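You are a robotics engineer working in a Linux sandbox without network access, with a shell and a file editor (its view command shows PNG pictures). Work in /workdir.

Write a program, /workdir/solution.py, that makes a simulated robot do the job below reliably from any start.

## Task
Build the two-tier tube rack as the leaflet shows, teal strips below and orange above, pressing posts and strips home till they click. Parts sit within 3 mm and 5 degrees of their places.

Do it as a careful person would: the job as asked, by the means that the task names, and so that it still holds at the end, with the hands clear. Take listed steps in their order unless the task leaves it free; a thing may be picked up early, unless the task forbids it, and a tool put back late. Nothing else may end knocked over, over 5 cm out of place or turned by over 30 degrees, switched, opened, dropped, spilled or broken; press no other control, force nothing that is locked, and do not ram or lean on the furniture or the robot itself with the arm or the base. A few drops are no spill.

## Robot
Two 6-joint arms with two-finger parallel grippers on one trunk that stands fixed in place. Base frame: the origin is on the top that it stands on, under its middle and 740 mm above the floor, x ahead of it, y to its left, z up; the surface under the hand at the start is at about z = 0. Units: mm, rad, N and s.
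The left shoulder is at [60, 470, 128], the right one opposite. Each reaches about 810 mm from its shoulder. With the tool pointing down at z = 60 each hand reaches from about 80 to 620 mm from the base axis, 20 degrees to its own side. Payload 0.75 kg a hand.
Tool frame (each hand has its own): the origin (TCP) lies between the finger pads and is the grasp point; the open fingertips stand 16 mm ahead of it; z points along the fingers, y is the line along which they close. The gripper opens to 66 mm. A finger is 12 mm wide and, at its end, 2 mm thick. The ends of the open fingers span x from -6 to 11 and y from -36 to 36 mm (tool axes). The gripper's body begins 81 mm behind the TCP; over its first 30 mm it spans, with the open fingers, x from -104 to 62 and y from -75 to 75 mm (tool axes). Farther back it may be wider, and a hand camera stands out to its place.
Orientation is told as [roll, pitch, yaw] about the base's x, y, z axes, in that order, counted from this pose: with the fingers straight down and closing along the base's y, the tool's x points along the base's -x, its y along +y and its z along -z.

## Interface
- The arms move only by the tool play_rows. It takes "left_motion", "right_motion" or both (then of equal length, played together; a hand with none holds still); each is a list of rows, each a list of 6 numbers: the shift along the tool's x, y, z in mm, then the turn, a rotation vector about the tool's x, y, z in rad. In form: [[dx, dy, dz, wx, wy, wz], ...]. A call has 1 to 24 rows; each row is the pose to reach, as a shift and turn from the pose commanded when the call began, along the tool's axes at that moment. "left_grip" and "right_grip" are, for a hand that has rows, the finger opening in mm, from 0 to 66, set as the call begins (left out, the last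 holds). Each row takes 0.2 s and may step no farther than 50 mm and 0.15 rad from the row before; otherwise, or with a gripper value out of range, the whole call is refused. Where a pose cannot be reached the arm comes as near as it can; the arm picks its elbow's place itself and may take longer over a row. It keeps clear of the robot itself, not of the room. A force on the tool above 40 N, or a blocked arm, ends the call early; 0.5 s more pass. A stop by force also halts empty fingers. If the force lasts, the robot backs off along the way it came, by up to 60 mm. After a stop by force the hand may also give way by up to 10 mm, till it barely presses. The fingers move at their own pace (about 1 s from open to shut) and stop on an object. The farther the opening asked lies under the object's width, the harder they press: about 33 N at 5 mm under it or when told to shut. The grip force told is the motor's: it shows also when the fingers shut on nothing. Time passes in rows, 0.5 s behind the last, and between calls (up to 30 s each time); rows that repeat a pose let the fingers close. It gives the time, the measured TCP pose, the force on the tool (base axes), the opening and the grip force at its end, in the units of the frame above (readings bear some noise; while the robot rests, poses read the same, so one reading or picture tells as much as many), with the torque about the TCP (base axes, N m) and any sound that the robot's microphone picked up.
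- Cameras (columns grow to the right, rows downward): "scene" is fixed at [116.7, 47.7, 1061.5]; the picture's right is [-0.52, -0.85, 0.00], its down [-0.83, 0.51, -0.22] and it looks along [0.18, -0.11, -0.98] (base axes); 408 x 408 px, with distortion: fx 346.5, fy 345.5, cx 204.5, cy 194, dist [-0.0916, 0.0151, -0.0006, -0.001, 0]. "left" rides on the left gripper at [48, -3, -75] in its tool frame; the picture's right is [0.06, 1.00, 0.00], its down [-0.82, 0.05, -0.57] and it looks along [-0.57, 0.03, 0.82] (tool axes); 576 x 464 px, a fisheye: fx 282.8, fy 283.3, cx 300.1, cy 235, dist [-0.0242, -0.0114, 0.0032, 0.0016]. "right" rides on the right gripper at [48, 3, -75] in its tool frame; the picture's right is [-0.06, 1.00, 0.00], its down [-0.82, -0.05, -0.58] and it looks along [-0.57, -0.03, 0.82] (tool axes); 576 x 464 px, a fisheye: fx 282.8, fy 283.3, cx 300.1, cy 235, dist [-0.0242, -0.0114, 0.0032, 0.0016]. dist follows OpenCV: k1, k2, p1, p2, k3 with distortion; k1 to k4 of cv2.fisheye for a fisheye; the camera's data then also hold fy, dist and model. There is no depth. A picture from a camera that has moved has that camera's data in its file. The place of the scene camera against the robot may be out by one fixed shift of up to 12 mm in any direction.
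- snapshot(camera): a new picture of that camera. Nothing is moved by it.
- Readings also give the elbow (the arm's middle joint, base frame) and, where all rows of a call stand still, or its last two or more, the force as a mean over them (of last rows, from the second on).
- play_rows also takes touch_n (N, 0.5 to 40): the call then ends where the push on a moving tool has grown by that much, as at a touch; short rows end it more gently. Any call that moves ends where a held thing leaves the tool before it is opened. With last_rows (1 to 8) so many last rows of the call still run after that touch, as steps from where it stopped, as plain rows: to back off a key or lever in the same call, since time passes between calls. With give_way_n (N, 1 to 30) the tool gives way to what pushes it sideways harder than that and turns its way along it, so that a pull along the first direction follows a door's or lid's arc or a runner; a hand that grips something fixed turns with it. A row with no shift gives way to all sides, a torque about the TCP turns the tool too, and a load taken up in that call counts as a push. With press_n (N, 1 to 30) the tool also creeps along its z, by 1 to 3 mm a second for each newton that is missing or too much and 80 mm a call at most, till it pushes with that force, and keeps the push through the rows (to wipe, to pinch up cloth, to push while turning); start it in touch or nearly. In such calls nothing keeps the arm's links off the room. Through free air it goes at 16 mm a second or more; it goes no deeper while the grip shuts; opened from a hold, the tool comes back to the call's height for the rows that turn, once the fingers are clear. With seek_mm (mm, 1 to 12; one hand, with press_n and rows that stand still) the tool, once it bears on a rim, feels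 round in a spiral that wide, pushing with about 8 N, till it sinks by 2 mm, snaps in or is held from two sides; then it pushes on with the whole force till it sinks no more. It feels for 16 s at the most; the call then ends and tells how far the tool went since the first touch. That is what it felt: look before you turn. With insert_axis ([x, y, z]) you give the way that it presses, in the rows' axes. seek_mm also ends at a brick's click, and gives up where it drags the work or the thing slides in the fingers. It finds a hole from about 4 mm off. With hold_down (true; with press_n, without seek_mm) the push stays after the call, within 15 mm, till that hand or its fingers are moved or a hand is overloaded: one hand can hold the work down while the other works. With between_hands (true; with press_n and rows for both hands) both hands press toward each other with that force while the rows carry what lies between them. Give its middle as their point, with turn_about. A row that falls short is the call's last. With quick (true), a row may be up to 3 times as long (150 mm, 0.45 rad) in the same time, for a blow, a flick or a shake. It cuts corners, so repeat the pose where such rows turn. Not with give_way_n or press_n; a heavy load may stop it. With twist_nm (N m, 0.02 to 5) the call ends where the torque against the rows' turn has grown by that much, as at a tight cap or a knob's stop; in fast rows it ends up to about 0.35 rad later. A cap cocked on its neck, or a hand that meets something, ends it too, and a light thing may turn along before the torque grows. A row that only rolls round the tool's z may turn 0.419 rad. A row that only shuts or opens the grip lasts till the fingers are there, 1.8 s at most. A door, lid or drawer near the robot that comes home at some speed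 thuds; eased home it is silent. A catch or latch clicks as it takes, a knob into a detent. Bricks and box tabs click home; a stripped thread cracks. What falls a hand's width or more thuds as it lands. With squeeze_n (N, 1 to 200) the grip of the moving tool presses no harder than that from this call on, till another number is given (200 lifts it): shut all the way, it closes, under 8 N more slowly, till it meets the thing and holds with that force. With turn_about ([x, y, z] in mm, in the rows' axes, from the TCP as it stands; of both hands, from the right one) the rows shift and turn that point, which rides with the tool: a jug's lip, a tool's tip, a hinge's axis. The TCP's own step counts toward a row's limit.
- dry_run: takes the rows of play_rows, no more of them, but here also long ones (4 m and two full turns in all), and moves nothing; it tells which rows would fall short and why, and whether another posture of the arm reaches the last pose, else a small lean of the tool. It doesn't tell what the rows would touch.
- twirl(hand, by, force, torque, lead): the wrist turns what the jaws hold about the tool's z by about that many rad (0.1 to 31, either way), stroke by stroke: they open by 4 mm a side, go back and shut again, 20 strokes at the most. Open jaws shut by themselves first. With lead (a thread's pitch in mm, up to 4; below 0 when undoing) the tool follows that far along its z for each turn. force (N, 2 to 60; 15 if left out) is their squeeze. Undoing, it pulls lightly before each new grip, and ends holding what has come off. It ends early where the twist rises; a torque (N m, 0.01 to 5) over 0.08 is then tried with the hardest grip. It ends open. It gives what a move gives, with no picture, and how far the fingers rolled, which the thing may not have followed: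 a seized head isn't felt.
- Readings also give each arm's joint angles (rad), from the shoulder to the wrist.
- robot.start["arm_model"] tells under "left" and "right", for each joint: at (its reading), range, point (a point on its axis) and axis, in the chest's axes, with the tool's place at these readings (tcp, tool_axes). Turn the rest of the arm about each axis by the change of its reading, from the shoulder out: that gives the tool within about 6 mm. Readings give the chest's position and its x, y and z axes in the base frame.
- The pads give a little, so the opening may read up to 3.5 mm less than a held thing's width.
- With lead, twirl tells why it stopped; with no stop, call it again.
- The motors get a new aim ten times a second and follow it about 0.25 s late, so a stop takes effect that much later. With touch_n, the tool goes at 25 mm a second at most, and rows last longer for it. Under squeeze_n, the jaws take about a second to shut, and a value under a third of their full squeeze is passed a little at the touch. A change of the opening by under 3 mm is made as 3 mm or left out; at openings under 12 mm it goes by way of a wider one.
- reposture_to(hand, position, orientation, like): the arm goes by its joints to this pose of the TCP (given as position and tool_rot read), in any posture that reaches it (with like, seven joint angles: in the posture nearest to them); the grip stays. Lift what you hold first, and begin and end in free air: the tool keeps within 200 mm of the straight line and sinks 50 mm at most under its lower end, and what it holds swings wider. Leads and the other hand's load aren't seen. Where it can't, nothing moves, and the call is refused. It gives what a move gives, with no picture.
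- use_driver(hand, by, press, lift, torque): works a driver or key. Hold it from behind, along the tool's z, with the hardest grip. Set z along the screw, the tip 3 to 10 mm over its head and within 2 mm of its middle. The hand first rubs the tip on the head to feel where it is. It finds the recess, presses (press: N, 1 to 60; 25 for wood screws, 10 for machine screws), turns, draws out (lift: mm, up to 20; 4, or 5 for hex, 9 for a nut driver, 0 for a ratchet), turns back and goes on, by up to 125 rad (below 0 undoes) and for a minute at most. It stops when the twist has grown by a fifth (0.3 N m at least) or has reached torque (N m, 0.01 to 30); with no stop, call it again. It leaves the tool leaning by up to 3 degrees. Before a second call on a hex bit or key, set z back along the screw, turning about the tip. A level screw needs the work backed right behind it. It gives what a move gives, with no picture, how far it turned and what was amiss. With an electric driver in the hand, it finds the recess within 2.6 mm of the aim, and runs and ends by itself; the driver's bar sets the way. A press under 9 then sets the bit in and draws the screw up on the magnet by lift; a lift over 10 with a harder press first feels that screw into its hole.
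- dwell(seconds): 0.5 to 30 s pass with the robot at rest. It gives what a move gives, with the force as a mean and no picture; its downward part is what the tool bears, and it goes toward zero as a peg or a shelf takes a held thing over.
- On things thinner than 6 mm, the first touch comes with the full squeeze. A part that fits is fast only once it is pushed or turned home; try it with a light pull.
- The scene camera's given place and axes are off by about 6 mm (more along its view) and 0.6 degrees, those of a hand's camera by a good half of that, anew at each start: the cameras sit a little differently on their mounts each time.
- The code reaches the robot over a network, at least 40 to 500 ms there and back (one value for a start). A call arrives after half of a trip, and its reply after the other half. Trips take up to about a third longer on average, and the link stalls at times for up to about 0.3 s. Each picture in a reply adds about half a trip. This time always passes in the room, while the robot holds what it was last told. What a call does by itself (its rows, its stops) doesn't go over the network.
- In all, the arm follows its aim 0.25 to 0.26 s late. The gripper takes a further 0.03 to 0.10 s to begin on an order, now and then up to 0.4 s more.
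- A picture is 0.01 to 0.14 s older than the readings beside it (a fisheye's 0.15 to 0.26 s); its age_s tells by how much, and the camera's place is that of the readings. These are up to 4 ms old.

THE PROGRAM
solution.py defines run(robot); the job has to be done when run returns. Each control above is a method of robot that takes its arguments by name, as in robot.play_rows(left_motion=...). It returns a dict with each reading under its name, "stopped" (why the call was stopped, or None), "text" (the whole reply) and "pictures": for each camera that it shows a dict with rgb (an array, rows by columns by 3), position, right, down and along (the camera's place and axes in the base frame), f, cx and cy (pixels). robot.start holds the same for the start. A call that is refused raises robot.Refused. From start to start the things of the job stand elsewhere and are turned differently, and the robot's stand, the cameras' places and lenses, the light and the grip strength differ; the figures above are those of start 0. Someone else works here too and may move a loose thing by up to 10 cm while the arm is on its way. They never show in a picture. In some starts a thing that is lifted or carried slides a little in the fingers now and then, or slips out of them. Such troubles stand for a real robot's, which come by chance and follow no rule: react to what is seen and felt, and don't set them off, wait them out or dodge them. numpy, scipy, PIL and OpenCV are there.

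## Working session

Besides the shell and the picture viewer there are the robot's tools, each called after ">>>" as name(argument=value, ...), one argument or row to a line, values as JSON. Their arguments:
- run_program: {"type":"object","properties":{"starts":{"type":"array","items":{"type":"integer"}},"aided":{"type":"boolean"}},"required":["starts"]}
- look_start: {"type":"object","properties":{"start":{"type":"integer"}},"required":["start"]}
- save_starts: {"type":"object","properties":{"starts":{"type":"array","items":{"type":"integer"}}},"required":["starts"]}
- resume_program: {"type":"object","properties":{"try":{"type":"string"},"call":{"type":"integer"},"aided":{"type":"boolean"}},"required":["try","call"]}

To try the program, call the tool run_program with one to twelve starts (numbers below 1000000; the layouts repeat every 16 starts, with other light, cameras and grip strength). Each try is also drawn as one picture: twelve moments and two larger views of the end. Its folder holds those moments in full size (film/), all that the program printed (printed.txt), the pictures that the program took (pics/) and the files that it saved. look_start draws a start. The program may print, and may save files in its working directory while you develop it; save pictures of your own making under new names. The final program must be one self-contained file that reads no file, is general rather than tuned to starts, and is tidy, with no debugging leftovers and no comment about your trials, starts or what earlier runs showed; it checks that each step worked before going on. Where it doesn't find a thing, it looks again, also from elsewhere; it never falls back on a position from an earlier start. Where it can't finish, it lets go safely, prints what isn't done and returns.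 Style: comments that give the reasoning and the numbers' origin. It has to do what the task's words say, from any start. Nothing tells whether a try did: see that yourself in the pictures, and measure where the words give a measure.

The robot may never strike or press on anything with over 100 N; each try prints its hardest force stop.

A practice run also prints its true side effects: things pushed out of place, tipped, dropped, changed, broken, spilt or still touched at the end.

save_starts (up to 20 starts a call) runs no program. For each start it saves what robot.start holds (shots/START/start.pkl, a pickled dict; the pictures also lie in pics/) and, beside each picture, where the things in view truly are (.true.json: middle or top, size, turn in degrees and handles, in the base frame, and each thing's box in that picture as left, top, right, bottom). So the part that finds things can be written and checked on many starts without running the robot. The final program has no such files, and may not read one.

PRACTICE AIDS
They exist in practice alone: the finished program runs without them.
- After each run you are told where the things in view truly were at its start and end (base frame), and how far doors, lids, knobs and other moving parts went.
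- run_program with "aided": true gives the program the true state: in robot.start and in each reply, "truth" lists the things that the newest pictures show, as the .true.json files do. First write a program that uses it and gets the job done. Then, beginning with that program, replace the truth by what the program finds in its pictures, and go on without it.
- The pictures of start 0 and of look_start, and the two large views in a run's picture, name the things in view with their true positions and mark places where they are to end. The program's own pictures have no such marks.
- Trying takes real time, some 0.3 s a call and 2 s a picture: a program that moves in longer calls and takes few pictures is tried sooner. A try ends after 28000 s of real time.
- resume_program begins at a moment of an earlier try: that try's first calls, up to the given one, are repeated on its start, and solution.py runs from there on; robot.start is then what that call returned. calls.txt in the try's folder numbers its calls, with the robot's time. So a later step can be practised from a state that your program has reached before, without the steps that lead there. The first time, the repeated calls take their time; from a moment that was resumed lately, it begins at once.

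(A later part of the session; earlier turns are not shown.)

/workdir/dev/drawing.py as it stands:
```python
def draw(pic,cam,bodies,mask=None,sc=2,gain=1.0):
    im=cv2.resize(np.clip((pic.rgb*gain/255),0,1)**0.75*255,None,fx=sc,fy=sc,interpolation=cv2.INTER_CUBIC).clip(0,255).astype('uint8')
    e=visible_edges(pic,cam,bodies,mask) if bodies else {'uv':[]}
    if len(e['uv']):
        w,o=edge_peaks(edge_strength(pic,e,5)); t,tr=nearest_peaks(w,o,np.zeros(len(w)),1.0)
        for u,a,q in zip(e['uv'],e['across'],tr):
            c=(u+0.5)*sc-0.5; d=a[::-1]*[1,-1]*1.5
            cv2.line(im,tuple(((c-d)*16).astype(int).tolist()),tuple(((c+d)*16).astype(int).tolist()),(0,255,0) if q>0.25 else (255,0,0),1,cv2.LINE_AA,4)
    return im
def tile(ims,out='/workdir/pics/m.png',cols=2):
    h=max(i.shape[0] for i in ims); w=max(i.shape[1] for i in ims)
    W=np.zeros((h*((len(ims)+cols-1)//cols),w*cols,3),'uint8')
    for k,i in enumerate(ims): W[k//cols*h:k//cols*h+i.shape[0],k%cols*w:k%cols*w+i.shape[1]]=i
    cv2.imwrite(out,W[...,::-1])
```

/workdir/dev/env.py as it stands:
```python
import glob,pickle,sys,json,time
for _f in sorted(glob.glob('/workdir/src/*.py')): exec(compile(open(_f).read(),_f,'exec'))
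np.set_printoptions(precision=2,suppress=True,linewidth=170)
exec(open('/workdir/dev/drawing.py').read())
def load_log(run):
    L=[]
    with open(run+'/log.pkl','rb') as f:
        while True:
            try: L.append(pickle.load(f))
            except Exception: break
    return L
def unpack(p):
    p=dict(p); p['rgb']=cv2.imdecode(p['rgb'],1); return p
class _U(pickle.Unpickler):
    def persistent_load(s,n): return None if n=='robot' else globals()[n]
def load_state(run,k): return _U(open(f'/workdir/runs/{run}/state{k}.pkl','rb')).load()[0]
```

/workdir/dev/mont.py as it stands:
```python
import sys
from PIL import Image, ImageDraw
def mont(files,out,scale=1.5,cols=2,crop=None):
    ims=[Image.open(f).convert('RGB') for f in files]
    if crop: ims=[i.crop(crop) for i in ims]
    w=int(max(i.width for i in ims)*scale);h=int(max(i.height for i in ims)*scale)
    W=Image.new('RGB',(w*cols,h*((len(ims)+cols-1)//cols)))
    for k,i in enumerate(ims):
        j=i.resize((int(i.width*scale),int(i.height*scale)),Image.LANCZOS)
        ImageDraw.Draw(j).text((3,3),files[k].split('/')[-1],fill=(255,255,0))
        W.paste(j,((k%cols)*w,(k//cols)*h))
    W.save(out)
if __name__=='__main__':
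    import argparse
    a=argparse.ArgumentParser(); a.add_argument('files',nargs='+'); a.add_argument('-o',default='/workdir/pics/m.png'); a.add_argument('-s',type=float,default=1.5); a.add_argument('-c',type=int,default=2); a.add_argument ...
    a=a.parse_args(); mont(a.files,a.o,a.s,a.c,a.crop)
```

>>> run_program(
  starts=[7,8,11,12,33,35,36,42],
  aided=true,
)

```text
start 7: the program ran to its end; ended at 1092 s after 786 calls; force stops 0; side effects: none; picture: runs/016_start7/film.png
truly, at the start (base frame, mm): white rack base middle [369.0, -54.0, 20.0], turned -86.0 degrees; long bright tube middle [170.0, 181.0, 10.0], turned -130.0 degrees; long bright tube middle [279.0, 220.0, 22.0], turned -85.0 degrees; long bright tube middle [310.0, 222.0, 22.0], turned -85.0 degrees; long bright tube middle [341.0, 225.0, 22.0], turned -85.0 degrees; long bright tube middle [372.0, 227.0, 22.0], turned -85.0 degrees; long bright tube middle [200.0, -192.0, 6.0], turned -77.0 degrees; long bright tube middle [186.0, -453.0, 6.0], turned 80.0 degrees; long bright tube middle [310.0, -320.0, 22.0], turned -90.0 degrees; long bright tube middle [588.0, -447.0, 14.0], turned -52.0 degrees; long bright tube middle [372.0, -320.0, 22.0], turned -90.0 degrees; black side rail middle [474.0, 206.0, 17.0], turned -24.0 degrees; black side rail middle [430.0, -310.0, 17.0], turned 0.0 degrees; short bright post middle [255.0, -481.0, 71.0], turned 89.0 degrees; short bright post middle [301.0, -482.0, 71.0], turned 89.0 degrees; short bright post middle [347.0, -483.0, 71.0], turned 89.0 degrees
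truly, at the end (base frame, mm): white rack base middle [370.0, -56.0, 20.0], turned -86.0 degrees; long bright tube middle [342.0, -59.0, 24.0], turned -86.0 degrees; long bright tube middle [315.0, -62.0, 136.0], turned -85.0 degrees; long bright tube middle [342.0, -57.0, 136.0], turned -85.0 degrees; long bright tube middle [314.0, -61.0, 24.0], turned 94.0 degrees; long bright tube middle [398.0, -53.0, 136.0], turned -85.0 degrees; long bright tube middle [397.0, -55.0, 24.0], turned 94.0 degrees; long bright tube middle [186.0, -453.0, 6.0], turned 80.0 degrees; long bright tube middle [370.0, -56.0, 136.0], turned -85.0 degrees; long bright tube middle [369.0, -56.0, 24.0], turned -86.0 degrees; long bright tube middle [426.0, -52.0, 24.0], turned 94.0 degrees; black side rail middle [362.0, 49.0, 135.0], turned -86.0 degrees; black side rail middle [378.0, -161.0, 135.0], turned 94.0 degrees; short bright post middle [291.0, -168.0, 71.0], turned -24.0 degrees; short bright post middle [465.0, -154.0, 71.0], turned -134.0 degrees; short bright post middle [275.0, 42.0, 71.0], turned -25.0 degrees
Not done: it found no way there; nothing moved. Not built in: 1 x tube, 2 x orange strip.

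start 8: the program ran to its end; ended at 1129 s after 850 calls; force stops 0; side effects: none; picture: runs/016_start8/film.png
truly, at the start (base frame, mm): white rack base middle [355.0, -60.0, 20.0], turned -88.0 degrees; long bright tube middle [151.0, -23.0, 6.0], turned -128.0 degrees; long bright tube middle [521.0, 264.0, 6.0], turned 126.0 degrees; long bright tube middle [112.0, 175.0, 10.0], turned -127.0 degrees; long bright tube middle [275.0, 263.0, 22.0], turned -71.0 degrees; long bright tube middle [304.0, 273.0, 22.0], turned -71.0 degrees; long bright tube middle [248.0, -320.0, 22.0], turned -90.0 degrees; long bright tube middle [200.0, -418.0, 6.0], turned -95.0 degrees; long bright tube middle [524.0, -337.0, 18.0], turned 78.0 degrees; long bright tube middle [341.0, -320.0, 22.0], turned -90.0 degrees; long bright tube middle [372.0, -320.0, 22.0], turned -90.0 degrees; black side rail middle [392.0, 230.0, 17.0], turned 1.0 degrees; black side rail middle [436.0, -346.0, 17.0], turned -4.0 degrees; short bright post middle [374.0, -546.0, 71.0], turned 103.0 degrees; short bright post middle [418.0, -536.0, 71.0], turned 103.0 degrees; short bright post middle [508.0, -514.0, 71.0], turned 103.0 degrees
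truly, at the end (base frame, mm): white rack base middle [356.0, -61.0, 20.0], turned -87.0 degrees; long bright tube middle [355.0, -60.0, 24.0], turned -87.0 degrees; long bright tube middle [300.0, -64.0, 24.0], turned -87.0 degrees; long bright tube middle [328.0, -63.0, 24.0], turned -87.0 degrees; long bright tube middle [276.0, 263.0, 22.0], turned -71.0 degrees; long bright tube middle [300.0, -65.0, 136.0], turned -87.0 degrees; long bright tube middle [248.0, -320.0, 22.0], turned -90.0 degrees; long bright tube middle [200.0, -418.0, 6.0], turned -95.0 degrees; long bright tube middle [411.0, -57.0, 24.0], turned 93.0 degrees; long bright tube middle [411.0, -59.0, 136.0], turned 93.0 degrees; long bright tube middle [384.0, -60.0, 24.0], turned -87.0 degrees; black side rail middle [350.0, 44.0, 135.0], turned -87.0 degrees; black side rail middle [361.0, -166.0, 135.0], turned 93.0 degrees; short bright post middle [437.0, 48.0, 71.0], turned -164.0 degrees; short bright post middle [263.0, 39.0, 71.0], turned -74.0 degrees; short bright post middle [448.0, -161.0, 71.0], turned -164.0 degrees
Not done: it found no way there; nothing moved. Not built in: 3 x tube, 2 x orange strip.

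start 11: the program ran to its end; ended at 998 s after 660 calls; force stops 0; side effects: none; picture: runs/016_start11/film.png
truly, at the start (base frame, mm): white rack base middle [351.0, -10.0, 20.0], turned -92.0 degrees; long bright tube middle [384.0, 269.0, 22.0], turned -97.0 degrees; long bright tube middle [293.0, 295.0, 22.0], turned -97.0 degrees; long bright tube middle [323.0, 291.0, 22.0], turned -97.0 degrees; long bright tube middle [354.0, 287.0, 22.0], turned -97.0 degrees; long bright tube middle [552.0, 156.0, 6.0], turned -88.0 degrees; long bright tube middle [259.0, -267.0, 22.0], turned -92.0 degrees; long bright tube middle [290.0, -269.0, 22.0], turned -92.0 degrees; long bright tube middle [321.0, -270.0, 22.0], turned -92.0 degrees; long bright tube middle [203.0, -305.0, 6.0], turned -95.0 degrees; long bright tube middle [534.0, -152.0, 13.0], turned 100.0 degrees; black side rail middle [107.0, 206.0, 17.0], turned 158.0 degrees; black side rail middle [430.0, -260.0, 17.0], turned 0.0 degrees; short bright post middle [364.0, -453.0, 71.0], turned 66.0 degrees; short bright post middle [406.0, -472.0, 71.0], turned 66.0 degrees; short bright post middle [448.0, -491.0, 71.0], turned 66.0 degrees
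truly, at the end (base frame, mm): white rack base middle [351.0, -10.0, 20.0], turned -92.0 degrees; long bright tube middle [379.0, -12.0, 24.0], turned 88.0 degrees; long bright tube middle [295.0, -6.0, 136.0], turned -93.0 degrees; long bright tube middle [351.0, -9.0, 24.0], turned -92.0 degrees; long bright tube middle [295.0, -8.0, 24.0], turned 87.0 degrees; long bright tube middle [552.0, 156.0, 6.0], turned -88.0 degrees; long bright tube middle [372.0, -11.0, 71.0], turned -87.0 degrees; long bright tube middle [322.0, -8.0, 24.0], turned 88.0 degrees; long bright tube middle [321.0, -270.0, 22.0], turned -92.0 degrees; long bright tube middle [203.0, -305.0, 6.0], turned -95.0 degrees; long bright tube middle [407.0, -11.0, 24.0], turned 88.0 degrees; black side rail middle [355.0, 95.0, 135.0], turned -92.0 degrees; black side rail middle [346.0, -115.0, 135.0], turned 88.0 degrees; short bright post middle [268.0, 99.0, 71.0], turned -45.0 degrees; short bright post middle [433.0, -119.0, 71.0], turned 0.0 degrees; short bright post middle [259.0, -111.0, 71.0], turned -45.0 degrees
Not done: a tube could not be put in (stopped in row 23 (right hand): the arm was blocked; the commanded pose is now the measured one). Not built in: 3 x tube, 2 x orange strip.

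start 12: the program ran to its end; ended at 1139 s after 807 calls; force stops 0; side effects: none; picture: runs/016_start12/film.png
truly, at the start (base frame, mm): white rack base middle [399.0, -14.0, 20.0], turned 93.0 degrees; long bright tube middle [248.0, 271.0, 22.0], turned -91.0 degrees; long bright tube middle [279.0, 270.0, 22.0], turned -91.0 degrees; long bright tube middle [219.0, 27.0, 6.0], turned 97.0 degrees; long bright tube middle [181.0, 309.0, 6.0], turned 88.0 degrees; long bright tube middle [372.0, 268.0, 22.0], turned -91.0 degrees; long bright tube middle [342.0, -493.0, 6.0], turned 175.0 degrees; long bright tube middle [271.0, -273.0, 22.0], turned -91.0 degrees; long bright tube middle [302.0, -274.0, 22.0], turned -91.0 degrees; long bright tube middle [151.0, -215.0, 6.0], turned -70.0 degrees; long bright tube middle [450.0, -251.0, 19.0], turned 27.0 degrees; black side rail middle [431.0, 291.0, 17.0], turned -8.0 degrees; black side rail middle [518.0, -369.0, 17.0], turned -93.0 degrees; short bright post middle [276.0, -435.0, 71.0], turned 90.0 degrees; short bright post middle [322.0, -435.0, 71.0], turned 90.0 degrees; short bright post middle [368.0, -435.0, 71.0], turned 90.0 degrees
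truly, at the end (base frame, mm): white rack base middle [400.0, -12.0, 20.0], turned 92.0 degrees; long bright tube middle [400.0, -11.0, 136.0], turned -88.0 degrees; long bright tube middle [457.0, -10.0, 136.0], turned -88.0 degrees; long bright tube middle [372.0, -14.0, 24.0], turned -88.0 degrees; long bright tube middle [455.0, -10.0, 24.0], turned -88.0 degrees; long bright tube middle [400.0, -11.0, 24.0], turned 92.0 degrees; long bright tube middle [345.0, -14.0, 136.0], turned 92.0 degrees; long bright tube middle [428.0, -10.0, 136.0], turned -88.0 degrees; long bright tube middle [372.0, -12.0, 136.0], turned 92.0 degrees; long bright tube middle [344.0, -15.0, 24.0], turned 92.0 degrees; long bright tube middle [428.0, -10.0, 24.0], turned -88.0 degrees; black side rail middle [396.0, 93.0, 135.0], turned -88.0 degrees; black side rail middle [404.0, -117.0, 135.0], turned 92.0 degrees; short bright post middle [317.0, -120.0, 71.0], turned -43.0 degrees; short bright post middle [309.0, 90.0, 71.0], turned 84.0 degrees; short bright post middle [491.0, -114.0, 71.0], turned 80.0 degrees
The rack is built.

start 33: the program ran to its end; ended at 45 s after 29 calls; force stops 1, the hardest at 40 N; side effects: none; picture: runs/016_start33/film.png
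truly, at the start (base frame, mm): white rack base middle [401.0, 17.0, 20.0], turned -92.0 degrees; long bright tube middle [247.0, 319.0, 22.0], turned -90.0 degrees; long bright tube middle [278.0, 319.0, 22.0], turned -90.0 degrees; long bright tube middle [149.0, 206.0, 6.0], turned 113.0 degrees; long bright tube middle [340.0, 319.0, 22.0], turned -90.0 degrees; long bright tube middle [371.0, 319.0, 22.0], turned -90.0 degrees; long bright tube middle [157.0, -16.0, 6.0], turned -40.0 degrees; long bright tube middle [185.0, -384.0, 6.0], turned -84.0 degrees; long bright tube middle [259.0, -240.0, 6.0], turned 94.0 degrees; long bright tube middle [380.0, -278.0, 22.0], turned -85.0 degrees; long bright tube middle [411.0, -275.0, 22.0], turned -85.0 degrees; black side rail middle [430.0, 286.0, 17.0], turned 3.0 degrees; black side rail middle [610.0, -270.0, 17.0], turned -89.0 degrees; short bright post middle [299.0, -493.0, 71.0], turned 115.0 degrees; short bright post middle [340.0, -474.0, 71.0], turned 115.0 degrees; short bright post middle [382.0, -454.0, 71.0], turned 115.0 degrees
truly, at the end (base frame, mm): white rack base middle [401.0, 17.0, 20.0], turned -92.0 degrees; long bright tube middle [247.0, 319.0, 22.0], turned -90.0 degrees; long bright tube middle [278.0, 319.0, 22.0], turned -90.0 degrees; long bright tube middle [149.0, 206.0, 6.0], turned 113.0 degrees; long bright tube middle [340.0, 319.0, 22.0], turned -90.0 degrees; long bright tube middle [371.0, 319.0, 22.0], turned -90.0 degrees; long bright tube middle [157.0, -16.0, 6.0], turned -40.0 degrees; long bright tube middle [185.0, -384.0, 6.0], turned -84.0 degrees; long bright tube middle [259.0, -240.0, 6.0], turned 94.0 degrees; long bright tube middle [380.0, -278.0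, 22.0], turned -85.0 degrees; long bright tube middle [411.0, -275.0, 22.0], turned -85.0 degrees; black side rail middle [430.0, 286.0, 17.0], turned 3.0 degrees; black side rail middle [610.0, -270.0, 17.0], turned -89.0 degrees; short bright post middle [299.0, -493.0, 71.0], turned 115.0 degrees; short bright post middle [340.0, -474.0, 71.0], turned 115.0 degrees; short bright post middle [382.0, -454.0, 71.0], turned 115.0 degrees
Not done: stopped in row 9 (right hand): the force on the tool passed its limit at 40 N (the readings are from after the stop); the commanded pose is now the measured one. Not built in: 10 x tube, 4 x post, 2 x teal strip, 2 x orange strip, 2 x rail.

start 35: the program ran to its end; ended at 1038 s after 805 calls; force stops 0; side effects: none; picture: runs/016_start35/film.png
truly, at the start (base frame, mm): white rack base middle [386.0, 10.0, 20.0], turned -87.0 degrees; long bright tube middle [252.0, 294.0, 22.0], turned -85.0 degrees; long bright tube middle [543.0, 161.0, 11.0], turned 101.0 degrees; long bright tube middle [314.0, 300.0, 22.0], turned -85.0 degrees; long bright tube middle [181.0, 180.0, 6.0], turned -77.0 degrees; long bright tube middle [375.0, 305.0, 22.0], turned -85.0 degrees; long bright tube middle [263.0, -244.0, 22.0], turned -102.0 degrees; long bright tube middle [293.0, -251.0, 22.0], turned -102.0 degrees; long bright tube middle [324.0, -257.0, 22.0], turned -102.0 degrees; long bright tube middle [486.0, -378.0, 6.0], turned -93.0 degrees; long bright tube middle [287.0, -499.0, 6.0], turned 169.0 degrees; black side rail middle [444.0, 281.0, 17.0], turned 0.0 degrees; black side rail middle [167.0, -238.0, 17.0], turned -17.0 degrees; short bright post middle [289.0, -408.0, 71.0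], turned 90.0 degrees; short bright post middle [335.0, -407.0, 71.0], turned 90.0 degrees; short bright post middle [381.0, -407.0, 71.0], turned 90.0 degrees
truly, at the end (base frame, mm): white rack base middle [385.0, 12.0, 20.0], turned -87.0 degrees; long bright tube middle [357.0, 11.0, 136.0], turned -87.0 degrees; long bright tube middle [413.0, 13.0, 24.0], turned 93.0 degrees; long bright tube middle [442.0, 15.0, 136.0], turned -87.0 degrees; long bright tube middle [329.0, 9.0, 24.0], turned 93.0 degrees; long bright tube middle [414.0, 13.0, 136.0], turned 93.0 degrees; long bright tube middle [357.0, 11.0, 24.0], turned 93.0 degrees; long bright tube middle [385.0, 13.0, 24.0], turned 93.0 degrees; long bright tube middle [386.0, 13.0, 136.0], turned 93.0 degrees; long bright tube middle [441.0, 16.0, 24.0], turned 93.0 degrees; long bright tube middle [329.0, 10.0, 136.0], turned -87.0 degrees; black side rail middle [380.0, 117.0, 135.0], turned -87.0 degrees; black side rail middle [390.0, -92.0, 135.0], turned 93.0 degrees; short bright post middle [467.0, 122.0, 71.0], turned -121.0 degrees; short bright post middle [293.0, 113.0, 71.0], turned 137.0 degrees; short bright post middle [303.0, -97.0, 71.0], turned 154.0 degrees
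The rack is built.

start 36: the program ran to its end; ended at 320 s after 172 calls; force stops 6, the hardest at 44 N; side effects: none; picture: runs/016_start36/film.png
truly, at the start (base frame, mm): white rack base middle [373.0, -13.0, 20.0], turned -87.0 degrees; long bright tube middle [126.0, 247.0, 6.0], turned 42.0 degrees; long bright tube middle [256.0, 292.0, 22.0], turned -110.0 degrees; long bright tube middle [285.0, 281.0, 22.0], turned -110.0 degrees; long bright tube middle [315.0, 271.0, 22.0], turned -110.0 degrees; long bright tube middle [526.0, 343.0, 14.0], turned 67.0 degrees; long bright tube middle [81.0, -200.0, 9.0], turned -43.0 degrees; long bright tube middle [166.0, -14.0, 6.0], turned 135.0 degrees; long bright tube middle [325.0, -519.0, 6.0], turned 7.0 degrees; long bright tube middle [262.0, -276.0, 22.0], turned -103.0 degrees; long bright tube middle [478.0, -288.0, 14.0], turned -180.0 degrees; black side rail middle [426.0, 308.0, 17.0], turned 2.0 degrees; black side rail middle [550.0, -463.0, 17.0], turned -146.0 degrees; short bright post middle [307.0, -426.0, 71.0], turned 85.0 degrees; short bright post middle [352.0, -430.0, 71.0], turned 85.0 degrees; short bright post middle [398.0, -434.0, 71.0], turned 85.0 degrees
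truly, at the end (base frame, mm): white rack base middle [374.0, -14.0, 20.0], turned -87.0 degrees; long bright tube middle [126.0, 247.0, 6.0], turned 42.0 degrees; long bright tube middle [256.0, 292.0, 22.0], turned -110.0 degrees; long bright tube middle [401.0, -13.0, 24.0], turned 93.0 degrees; long bright tube middle [315.0, 271.0, 22.0], turned -110.0 degrees; long bright tube middle [317.0, -16.0, 24.0], turned -87.0 degrees; long bright tube middle [81.0, -200.0, 9.0], turned -43.0 degrees; long bright tube middle [166.0, -14.0, 6.0], turned 135.0 degrees; long bright tube middle [325.0, -519.0, 6.0], turned 7.0 degrees; long bright tube middle [262.0, -276.0, 22.0], turned -103.0 degrees; long bright tube middle [478.0, -288.0, 14.0], turned -180.0 degrees; black side rail middle [426.0, 308.0, 17.0], turned 2.0 degrees; black side rail middle [550.0, -463.0, 17.0], turned -146.0 degrees; short bright post middle [307.0, -426.0, 71.0], turned 85.0 degrees; short bright post middle [352.0, -430.0, 71.0], turned 85.0 degrees; short bright post middle [398.0, -434.0, 71.0], turned 85.0 degrees
Not done: a tube could not be put in (stopped in row 4 (right hand): the force on the tool passed its limit at 40 N (the readings are from after the stop); the commanded pose is now the measured one). Not built in: 8 x tube, 4 x post, 2 x teal strip, 2 x orange strip, 2 x rail.

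start 42: the program ran to its end; ended at 1008 s after 752 calls; force stops 0; side effects: none; picture: runs/016_start42/film.png
truly, at the start (base frame, mm): white rack base middle [277.0, 22.0, 20.0], turned -1.0 degrees; long bright tube middle [206.0, 300.0, 22.0], turned -93.0 degrees; long bright tube middle [237.0, 299.0, 22.0], turned -93.0 degrees; long bright tube middle [268.0, 297.0, 22.0], turned -93.0 degrees; long bright tube middle [469.0, 249.0, 6.0], turned 87.0 degrees; long bright tube middle [330.0, 294.0, 22.0], turned -93.0 degrees; long bright tube middle [293.0, -272.0, 22.0], turned -100.0 degrees; long bright tube middle [212.0, -207.0, 6.0], turned 33.0 degrees; long bright tube middle [354.0, -283.0, 22.0], turned -100.0 degrees; long bright tube middle [574.0, -393.0, 12.0], turned 86.0 degrees; long bright tube middle [474.0, -410.0, 6.0], turned 90.0 degrees; black side rail middle [382.0, 306.0, 17.0], turned -3.0 degrees; black side rail middle [477.0, -3.0, 17.0], turned 153.0 degrees; short bright post middle [197.0, -466.0, 71.0], turned 86.0 degrees; short bright post middle [243.0, -469.0, 71.0], turned 86.0 degrees; short bright post middle [289.0, -471.0, 71.0], turned 86.0 degrees
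truly, at the end (base frame, mm): white rack base middle [277.0, 22.0, 20.0], turned 0.0 degrees; long bright tube middle [278.0, 79.0, 24.0], turned 180.0 degrees; long bright tube middle [278.0, 22.0, 24.0], turned 180.0 degrees; long bright tube middle [279.0, 51.0, 136.0], turned 180.0 degrees; long bright tube middle [279.0, 79.0, 136.0], turned -1.0 degrees; long bright tube middle [278.0, 23.0, 136.0], turned 0.0 degrees; long bright tube middle [278.0, -33.0, 136.0], turned 0.0 degrees; long bright tube middle [279.0, 50.0, 24.0], turned 180.0 degrees; long bright tube middle [277.0, -5.0, 137.0], turned 0.0 degrees; long bright tube middle [278.0, -6.0, 24.0], turned 180.0 degrees; long bright tube middle [276.0, -33.0, 24.0], turned 0.0 degrees; black side rail middle [173.0, 24.0, 135.0], turned 0.0 degrees; black side rail middle [383.0, 22.0, 135.0], turned 180.0 degrees; short bright post middle [173.0, 110.0, 71.0], turned 12.0 degrees; short bright post middle [382.0, -65.0, 71.0], turned 55.0 degrees; short bright post middle [172.0, -64.0, 71.0], turned -50.0 degrees
The rack is built.
```

```bash
cd /workdir; for r in runs/016_*; do echo "== $r"; grep -h "SETBACK\|FAILED\|SLID\|CRASH\|end cpu" $r/debug.txt | cut -c1-170 | head -12; done
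```

```text
== runs/016_start11
560 SETBACK the fingers did not close on the part
615 SETBACK a tube is no longer where it was
617 SETBACK stopped in row 22 (right hand): the arm was blocked; the commanded pose is now the measured one
621 SETBACK stopped in row 13 (right hand): the arm was blocked (upper arm on something outside); the commanded pose is now the measured one
623 SETBACK stopped in row 3 (right hand): the arm was blocked (upper arm on something outside); the commanded pose is now the measured one
626 SETBACK a tube is no longer where it was
631 SETBACK stopped in row 5 (right hand): the arm was blocked; the commanded pose is now the measured one
633 SETBACK stopped in row 3 (right hand): the arm was blocked; the commanded pose is now the measured one
635 SETBACK stopped in row 3 (right hand): the arm was blocked; the commanded pose is now the measured one
641 SETBACK a tube is no longer where it was
644 SETBACK stopped in row 3 (right hand): the arm was blocked (upper arm on something outside); the commanded pose is now the measured one
646 SETBACK stopped in row 5 (right hand): the arm was blocked (upper arm on something outside); the commanded pose is now the measured one
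== runs/016_start12
111 SETBACK a tube is not in its seat
807 end cpu 47 MB 259
== runs/016_start33
28 FAILED stopped in row 9 (right hand): the force on the tool passed its limit at 40 N (the readings are from after the stop); the commanded pose is now the measured one
29 end cpu 1 MB 183
== runs/016_start35
805 end cpu 51 MB 261
== runs/016_start36
46 SETBACK a tube is no longer where it was
55 SETBACK a tube is no longer where it was
64 SETBACK a tube is no longer where it was
74 SETBACK a tube is no longer where it was
119     load SLID (71, 0.55, 14, array([ 0.1, -0.4,  0.1, -0.2, -0.1,  0.3])) (68, 0.78, 19, array([-1.4,  0.1,  5.1,  0. ,  2. ,  0.1]))
144 SETBACK a tube is no longer where it was
151 SETBACK a tube is no longer where it was
159 SETBACK a tube is no longer where it was
163 SETBACK stopped in row 16 (right hand): the arm was blocked; the commanded pose is now the measured one
164 SETBACK stopped in row 4 (right hand): the arm was blocked (hand on something outside); the commanded pose is now the measured one
165 SETBACK stopped in row 3 (right hand): the arm was blocked (hand on something outside); the commanded pose is now the measured one
166 SETBACK stopped in row 4 (right hand): the force on the tool passed its limit at 44 N (the readings are from after the stop); the commanded pose is now the measured o
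== runs/016_start42
84     load SLID (78, 0.83, 16, array([ 0.3,  0.1,  1.3,  0.1, -1. ,  0.1])) (79, 0.9, 21, array([ 0.6,  0. ,  6.6,  0. , -2.3,  0. ]))
620     load SLID (69, 0.61, 9, array([ 0.1,  0.1,  0.6,  0. , -0.2, -0. ])) (71, 0.75, 15, array([ 0.1,  0.1,  6.6,  0. , -0.9, -0.1]))
641 SETBACK a tube is no longer where it was
752 end cpu 47 MB 256
== runs/016_start7
55     load SLID (70, 0.5, 15, array([ 0. , -0.1, -0.2,  0. , -0.1, -0. ])) (69, 0.88, 23, array([ 0.1, -0. ,  1.7,  0. ,  0.9, -0. ]))
461 SETBACK a rail is no longer where it was
582 SETBACK a tube does not go in
585     load SLID (65, 0.82, 15, array([-0.2, -0. , -0.3,  0. ,  0.6, -0. ])) (67, 0.91, 20, array([-0.8, -0. , -1.3,  0. ,  1.6, -0. ]))
608     load SLID (65, 0.51, 16, array([ 0.1, -0. , -0.2,  0. , -0.1,  0. ])) (62, 0.84, 20, array([-0.5, -0. ,  3. , -0. ,  1.4,  0. ]))
691 SETBACK the fingers did not get down beside the part
717 SETBACK the fingers did not get down beside the part
742 SETBACK the fingers did not get down beside the part
766 SETBACK the fingers did not get down beside the part
784 FAILED it found no way there; nothing moved
785 end cpu 46 MB 257
== runs/016_start8
82 SETBACK a tube is no longer where it was
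98     load SLID (69, 0.54, 9, array([ 0.2, -0.3,  1. , -0.1, -0.6, -0.1])) (69, 0.68, 14, array([ 0.4, -0.1,  5.4, -0. , -2.3, -0. ]))
137 SETBACK a tube does not go in
140     load SLID (68, 0.53, 8, array([-0.4,  0. ,  0.4,  0. ,  0.2, -0. ])) (68, 0.63, 12, array([-2.4,  0. , -1.6,  0. ,  3.4, -0. ]))
201 SETBACK a tube does not go in
205     load SLID (73, 0.45, 7, array([-0.2, -0. ,  0. , -0. ,  0.1, -0. ])) (72, 0.51, 11, array([-2.8, -0. ,  1.1, -0. ,  0.6, -0. ]))
221 SETBACK stopped in row 3 (right hand): the held thing left the tool; the commanded pose is now the measured one
253 SETBACK a tube is no longer where it was
262 SETBACK a tube is no longer where it was
271 SETBACK a tube is no longer where it was
289     load SLID (68, 0.35, 10, array([ 0.1, -0. ,  0.1, -0. , -0.2,  0. ])) (70, 0.77, 17, array([ 0.8,  0.1,  1.7,  0. ,  0.7, -0. ]))
335     load SLID (60, 0.55, 7, array([-0.1,  0. ,  0.2,  0. , -0. ,  0. ])) (59, 0.63, 11, array([-1.5, -0. ,  2.4, -0. , -0. , -0. ]))
```

```bash
cd /workdir; cat > dev/a5.py <<'E'
exec(open('/workdir/dev/env.py').read())
L=load_log('runs/'+sys.argv[1]); a,b=map(int,sys.argv[2:4])
for i in range(a,min(b+1,len(L))):
    n,kw,r=L[i]; s='left' if 'left_motion' in kw or 'left' in (kw.get('camera'),kw.get('hand')) else 'right'
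    if n=='snapshot': print(i,'snap'); continue
    print(i,n[:4],s[0],len(kw.get(s+'_motion',[])),np.round(r.get(s+'_position')).astype(int),np.array(r[s+'_joint angles'])[[0,1,3,4,5,6]],np.round(r.get(s+'_ft_force')).astype(int),r.get(s+'_grip_width'),(r['stopped'] or '')[8:70],[l[:60] for l in r['text'].split('\n') if 'heard' in l or 'leant' in l or 'touch' in l or 'reach' in l])
E
python3 dev/a5.py 016_start33 20 29; python3 - <<'E'
exec(open('/workdir/dev/env.py').read())
L=load_log('/workdir/runs/016_start33'); print(L[28][2]['text'][-700:]); print(np.array(L[28][1]['right_motion']))
E
```

```text
20 snap
21 play l 15 [206 445 335] [ 0.21 -0.61  1.75 -0.03  2.01 -0.04] [ 3 -2  5] 66.0  []
22 play r 14 [312 -43 294] [ 1.04  0.41  0.79 -0.    1.73  0.02] [ -7 -14  -9] 66.0  []
23 snap
24 play r 6 [ 368 -126  313] [ 0.82  0.4   0.72  0.04  1.92 -0.72] [-3 -2 -5] 66.0  []
25 snap
26 play r 8 [ 375 -357  309] [ 0.32 -0.06  1.36  0.05  1.82 -1.25] [9 3 6] 66.0  []
27 snap
28 play r 23 [ 295 -534  259] [-0.29 -0.21  1.72  0.04  1.89 -1.52] [-9  4 -6] 66.0 in row 9 (right hand): the force on the tool passed its limit  []
29 play r 9 [ 213 -444  335] [ 0.18 -0.61  1.74 -0.02  1.98 -0.03] [4 0 6] 66.0  []
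4]
left_elbow: [-63.1, 496.1, 407.0]
right_position: [295.4, -533.8, 258.9]
right_tool_rot: [0.264, -0.024, 1.23]
right_ft_force: [-8.7, 4.5, -6.0]
right_torque: [-0.1, -0.12, -0.05]
right_grip_width: 66.0
right_grip_force: 0.1
right_joint angles: [-0.293, -0.209, 0.0, 1.719, 0.037, 1.892, -1.52]
right_elbow: [56.1, -469.1, 434.2]
right joints allow a turn about the tool's z of: [4.538, -1.396]
chest position: [0.1, 0.1, 128.1]
chest axes: [[1.0, -0.0001, 0.0], [0.0001, 1.0, 0.0], [0.0, 0.0, 1.0]]
stops so far: 1, the hardest at 40 N
stopped in row 9 (right hand): the force on the tool passed its limit at 40 N (the readings are from after the stop); the commanded pose is now the measured one
[[ 41.87   2.41   7.22  -0.04   0.03   0.08]
 [ 80.61   9.47  14.19  -0.08   0.04   0.15]
 [116.84  21.38  21.03  -0.12   0.04   0.23]
 [149.93  37.64  27.77  -0.16   0.04   0.3 ]
 [179.35  57.65  34.43  -0.2    0.04   0.38]
 [204.66  80.75  41.05  -0.24   0.02   0.45]
 [225.55 106.25  47.64  -0.28   0.     0.53]
 [241.79 133.4   54.22  -0.32  -0.03   0.6 ]
 [253.29 161.46  60.79  -0.36  -0.06   0.67]
 [260.06 189.67  67.35  -0.39  -0.11   0.74]
 [262.24 217.3   73.91  -0.42  -0.15   0.81]
 [260.06 243.66  80.45  -0.45  -0.21   0.88]
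 [253.86 268.11  86.97  -0.47  -0.27   0.95]
 [244.08 290.08  93.43  -0.48  -0.33   1.01]
 [231.22 309.07  99.82  -0.48  -0.4    1.08]
 [215.85 324.68 106.11  -0.48  -0.48   1.14]
 [198.61 336.59 112.26  -0.47  -0.56   1.2 ]
 [180.14 344.61 118.24  -0.46  -0.64   1.26]
 [161.13 348.64 124.02  -0.43  -0.72   1.32]
 [142.26 348.69 129.56  -0.39  -0.8    1.37]
 [124.19 344.88 134.82  -0.35  -0.88   1.42]
 [107.56 337.43 139.77  -0.29  -0.96   1.47]
 [107.56 337.43 139.77  -0.29  -0.96   1.47]]
```

View /workdir/runs/016_start33/film.png

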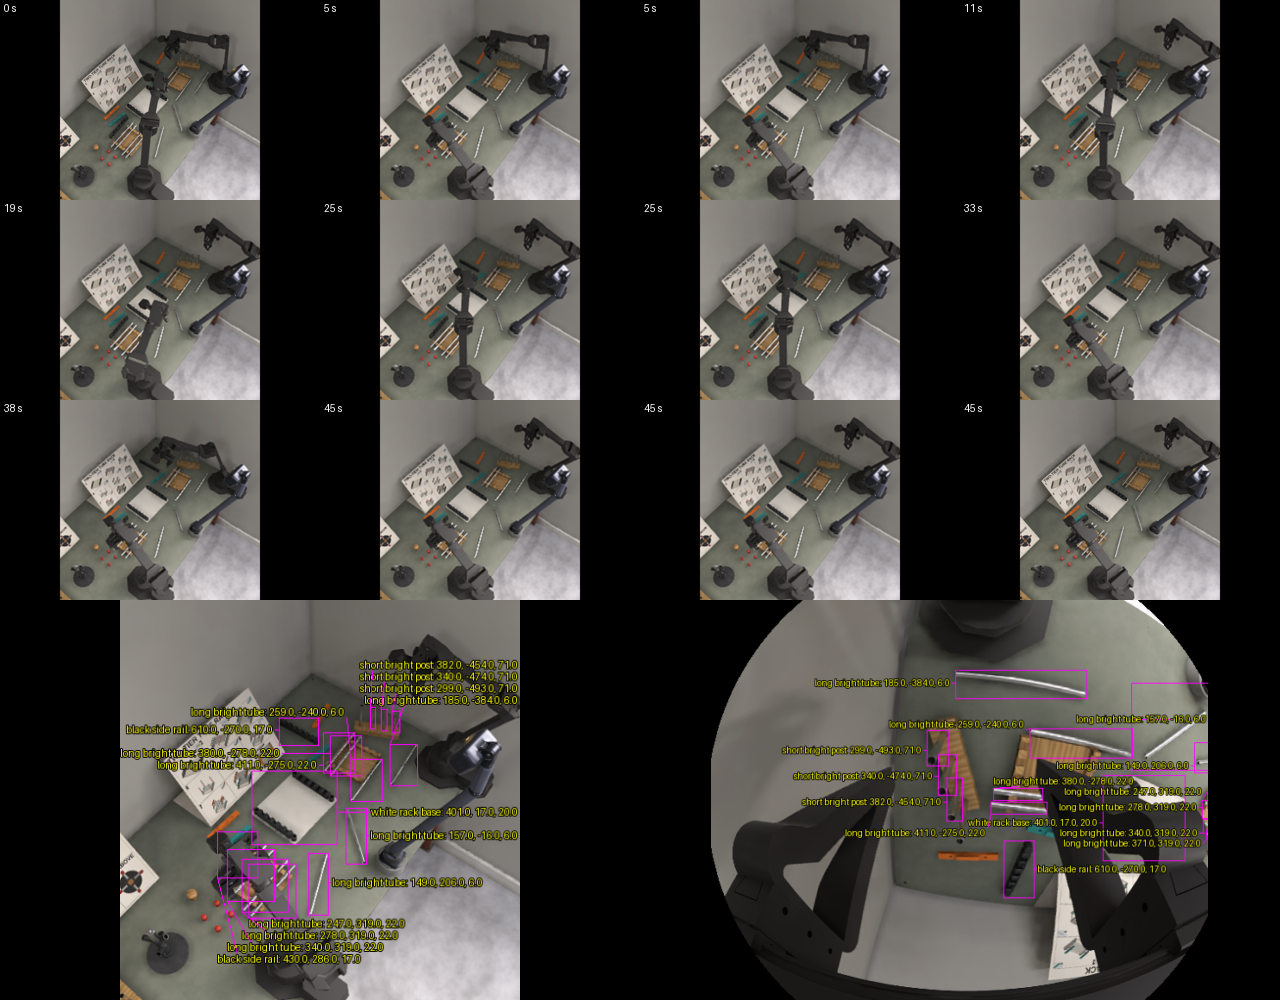

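```bash
cd /workdir; sed -n '/checkpoint 0/,$p' runs/016_start36/debug.txt | grep -v "sink\|  tube " | cut -c1-170 | head -40; python3 dev/a5.py 016_start36 160 166
```

```text
41 checkpoint 0 cpu 23
41 tube [ 1.2 -2.3  1.3  0.5 10.4 -3.  -2.6  0.5  0.5  8.5] left [531.6 338.   15.3] cost 2.0 seat [ 0.  56.  23.6] grasp [ 0.  0. -1.] [ 3.3  0.  12.2]
44     refit 108 0.74 0.51 [ 1.   0.7 -1.1] [532.6 338.6  14.3] [-3.5 -0. ]
46     refit 82 0.5 0.47 [-0.3 -0.2 -0.1] [532.3 338.4  14.2] [-3.6  0. ]
46 SETBACK a tube is no longer where it was
51   candidate tube 0.95 0.87 [531. 338.  14.]
51 tube [ 1.2 -2.3  1.3  0.5 10.4 -2.6  0.5  0.5  8.5 -3. ] left [531.2 338.1  14.1] cost 2.0 seat [ 0.  56.  23.6] grasp [ 0.  0. -1.] [ 3.3  0.  12.2]
53     refit 107 0.76 0.67 [0.2 0.2 0.4] [531.4 338.3  14.5] [-3.4 -0. ]
55     refit 81 0.44 0.4 [ 0.  0. -0.] [531.4 338.3  14.5] [-3.4  0. ]
55 SETBACK a tube is no longer where it was
60   candidate tube 0.95 0.89 [531. 338.  14.]
60 tube [ 1.2 -2.3  1.3  0.5 10.4 -2.6  0.5  0.5  8.5 -3. ] left [531.5 337.8  14.3] cost 2.0 seat [ 0.  56.  23.6] grasp [ 0.  0. -1.] [ 3.3  0.  12.2]
62     refit 109 0.61 0.5 [ 0.8  0.6 -1.1] [532.2 338.5  13.2] [-3.3  0. ]
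64     refit 82 0.52 0.48 [-0.  -0.   0.1] [532.2 338.5  13.3] [-3.3  0. ]
64 SETBACK a tube is no longer where it was
69   candidate tube 0.95 0.92 [531. 338.  14.]
69 tube [ 1.2 -2.3  1.3  0.5 10.4 -2.6  0.5  0.5  8.5 -3. ] left [531.1 338.3  13.7] cost 2.0 seat [ 0.  56.  23.6] grasp [ 0.  0. -1.] [ 3.3  0.  12.2]
71     refit 108 0.72 0.45 [ 1.9 -0.3  2.4] [533.  338.   16.1] [-4. -0.]
74     refit 82 0.39 0.36 [-1.1 -0.3 -0.3] [531.9 337.6  15.8] [-4.2  0. ]
74 SETBACK a tube is no longer where it was
79   candidate tube 0.95 0.9 [531. 338.  15.]
79 tube [ 1.2 -2.3  1.3  0.5 10.4 -2.6  0.5  0.5  8.5 -3. ] left [531.2 338.2  14.5] cost 2.0 seat [ 0.  56.  23.6] grasp [ 0.  0. -1.] [ 3.3  0.  12.2]
81     refit 108 0.77 0.45 [ 1.9 -0.7  2.4] [533.1 337.6  16.9] [-3.9 -0. ]
83     refit 80 0.74 0.4 [-0.3  0.6 -0.3] [532.8 338.1  16.6] [-3.8 -0. ]
86     at grasp [ 0.2  0.8 -0.9] [ 9.7 -2.7 -2.1] 23.7
87     closed 11.4 28.6 [-0.2  0.9 -0.8]
91     rack 325 0.84 0.8 [-0.5  0.   0.6]
91     load  (69, 0.87, 20, array([-0.1,  0.1,  0.2,  0. ,  0.1,  0. ])) (69, 0.84, 19, array([-1.7,  0. ,  2.4,  0. ,  0.9,  0.1]))
93     rack 60 0.98 0.82 [ 0.6 -0.3 -1.2]
93     load  (69, 0.96, 24, array([-0.1, -0. ,  0.4, -0. , -0.1, -0. ])) (69, 0.96, 24, array([-1.6, -0. ,  2. , -0. ,  0.3, -0. ]))
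105     rack 402 0.85 0.81 [-0.5  0.3  0.2]
105     check 107 0.93 [-0.6 -0.6  4.5] [-0.6 -0.5  1.6]
105 tube [ 1.3 -2.1  1.3  0.6 10.4 -2.6  0.5  0.5  8.5] left [292.2 283.8  13.7] cost 2.9 seat [  0.  -28.   23.6] grasp [ 0.2  0.  -1. ] [ 1.   0.  13.4]
107     refit 105 0.73 0.45 [-4.3 -5.8  4.6] [288.  278.   18.4] [-0.7  0. ]
110     refit 85 0.84 0.75 [ 1.  -1.8  0.9] [289.  276.2  19.3] [-1. -0.]
114     at grasp [ 0.2 -0.   0.8] [ 6.4 -5.6 -2.6] 24.5
115     closed 11.3 29.1 [-0.7  1.1  1. ]
119     rack 231 0.87 0.82 [ 0.1 -0.1 -0.3]
119     load SLID (71, 0.55, 14, array([ 0.1, -0.4,  0.1, -0.2, -0.1,  0.3])) (68, 0.78, 19, array([-1.4,  0.1,  5.1,  0. ,  2. ,  0.1]))
121     rack 73 0.86 0.67 [ 0.1 -0.  -0. ]
160 play r 4 [ 101 -194  124] [ 1.6  -0.22  2.19 -0.27  1.17 -1.  ] [-1  0 -4] 66.0  []
161 play r 15 [  93 -369  246] [-0.2  -1.16  2.35  0.61  1.96 -2.26] [2 2 4] 66.0  []
162 snap
163 play r 24 [  78 -525  247] [-1.31 -0.84  2.18  0.02  2.06 -2.36] [-3  2  0] 66.0 in row 16 (right hand): the arm was blocked; the commanded pos ['the right wrist leant on something, up to 19 N']
164 play r 4 [  83 -530  260] [-1.28 -0.83  2.13  0.02  2.06 -2.33] [ 3 -1  4] 66.0 in row 4 (right hand): the arm was blocked (hand on something  ['the right wrist leant on something, up to 20 N']
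165 play r 4 [  85 -532  266] [-1.27 -0.83  2.1   0.03  2.07 -2.32] [3 0 4] 66.0 in row 3 (right hand): the arm was blocked (hand on something  ['the right wrist leant on something, up to 15 N']
166 play r 4 [  92 -534  284] [-1.24 -0.81  2.04  0.06  2.09 -2.25] [-1  0  4] 66.0 in row 4 (right hand): the force on the tool passed its limit  ['the right wrist leant on something, up to 14 N']
```

```bash
cd /workdir; R=runs/016_start36; python3 dev/mont.py $R/fit0046_0.jpg $R/fit0074_0.jpg $R/fit0107_0.jpg $R/fit0110_0.jpg -s 0.85 -c 2 -o pics/m.png
```

```text
Traceback (most recent call last):
  File "/workdir/dev/mont.py", line 16, in <module>
    a=a.parse_args(); mont(a.files,a.o,a.s,a.c,a.crop)
                      ~~~~^^^^^^^^^^^^^^^^^^^^^^^^^^^^
  File "/workdir/dev/mont.py", line 4, in mont
    ims=[Image.open(f).convert('RGB') for f in files]
         ~~~~~~~~~~^^^
FileNotFoundError: [Errno 2] No such file or directory: 'runs/016_start36/fit0046_0.jpg'
```

View /workdir/pics/m.png

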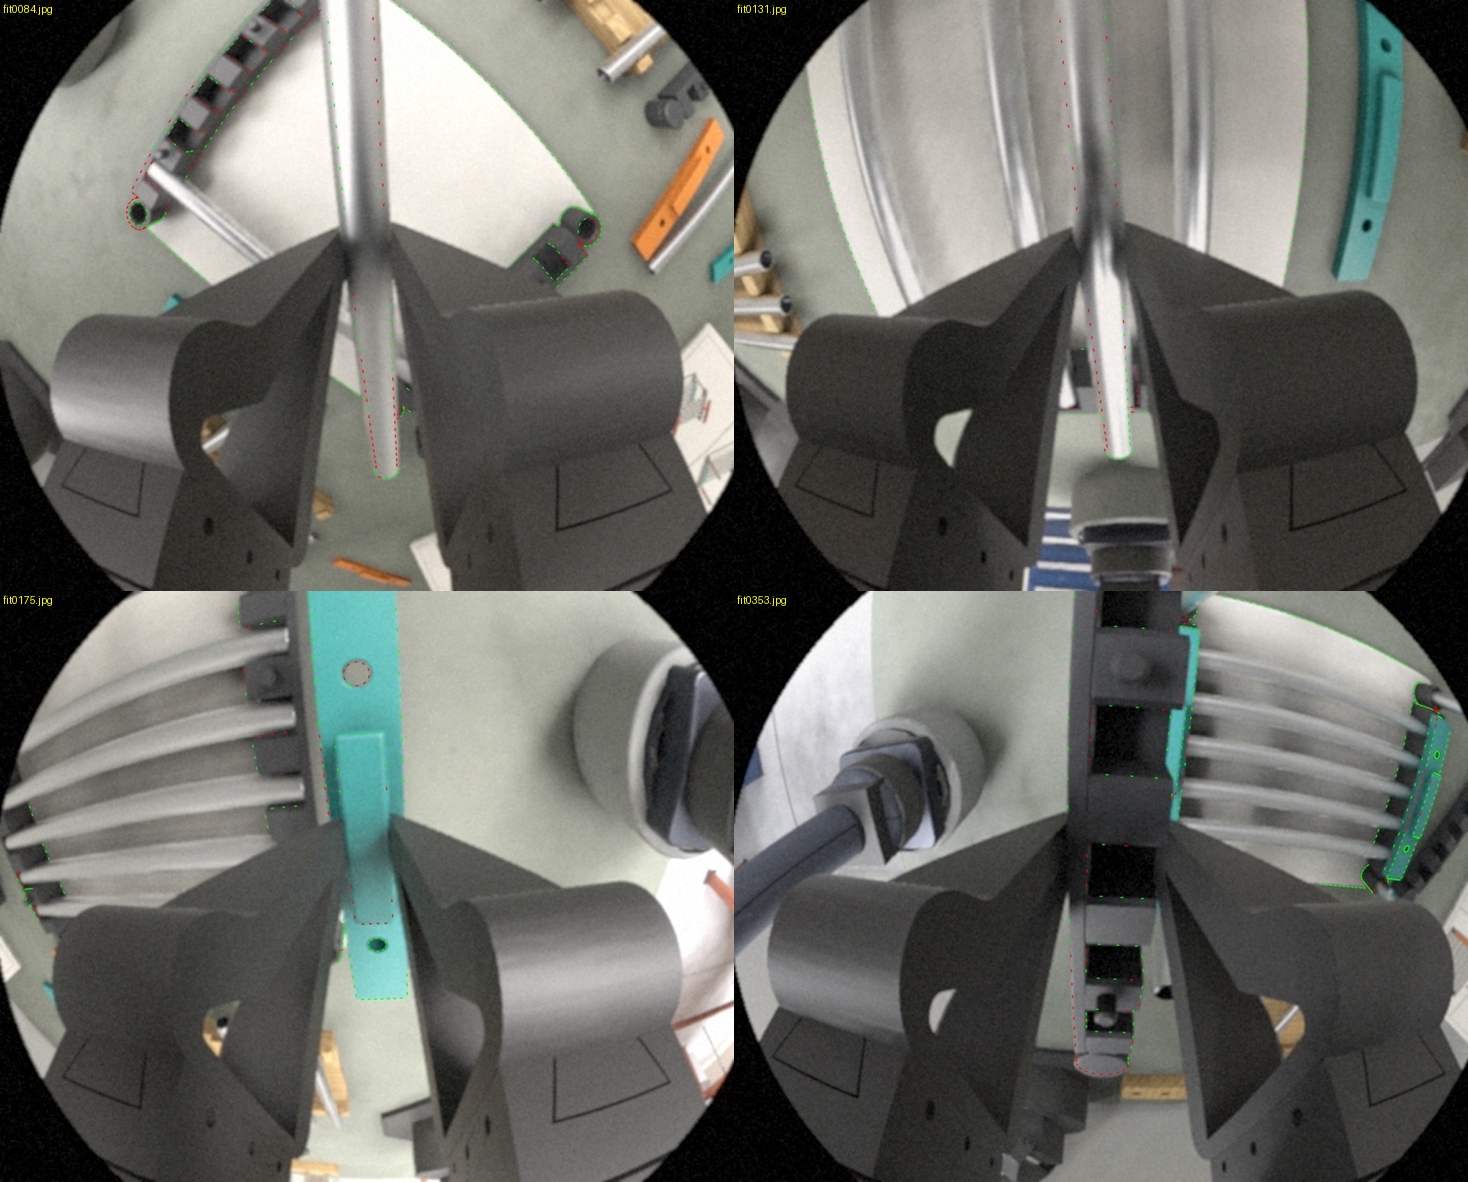

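```bash
cd /workdir; R=runs/016_start36; python3 dev/mont.py $R/fit0064_0.jpg $R/fit0074_0.jpg $R/fit0107_0.jpg $R/fit0110_0.jpg -s 0.85 -c 2 -o pics/m.png && echo ok
```

```text
ok
```

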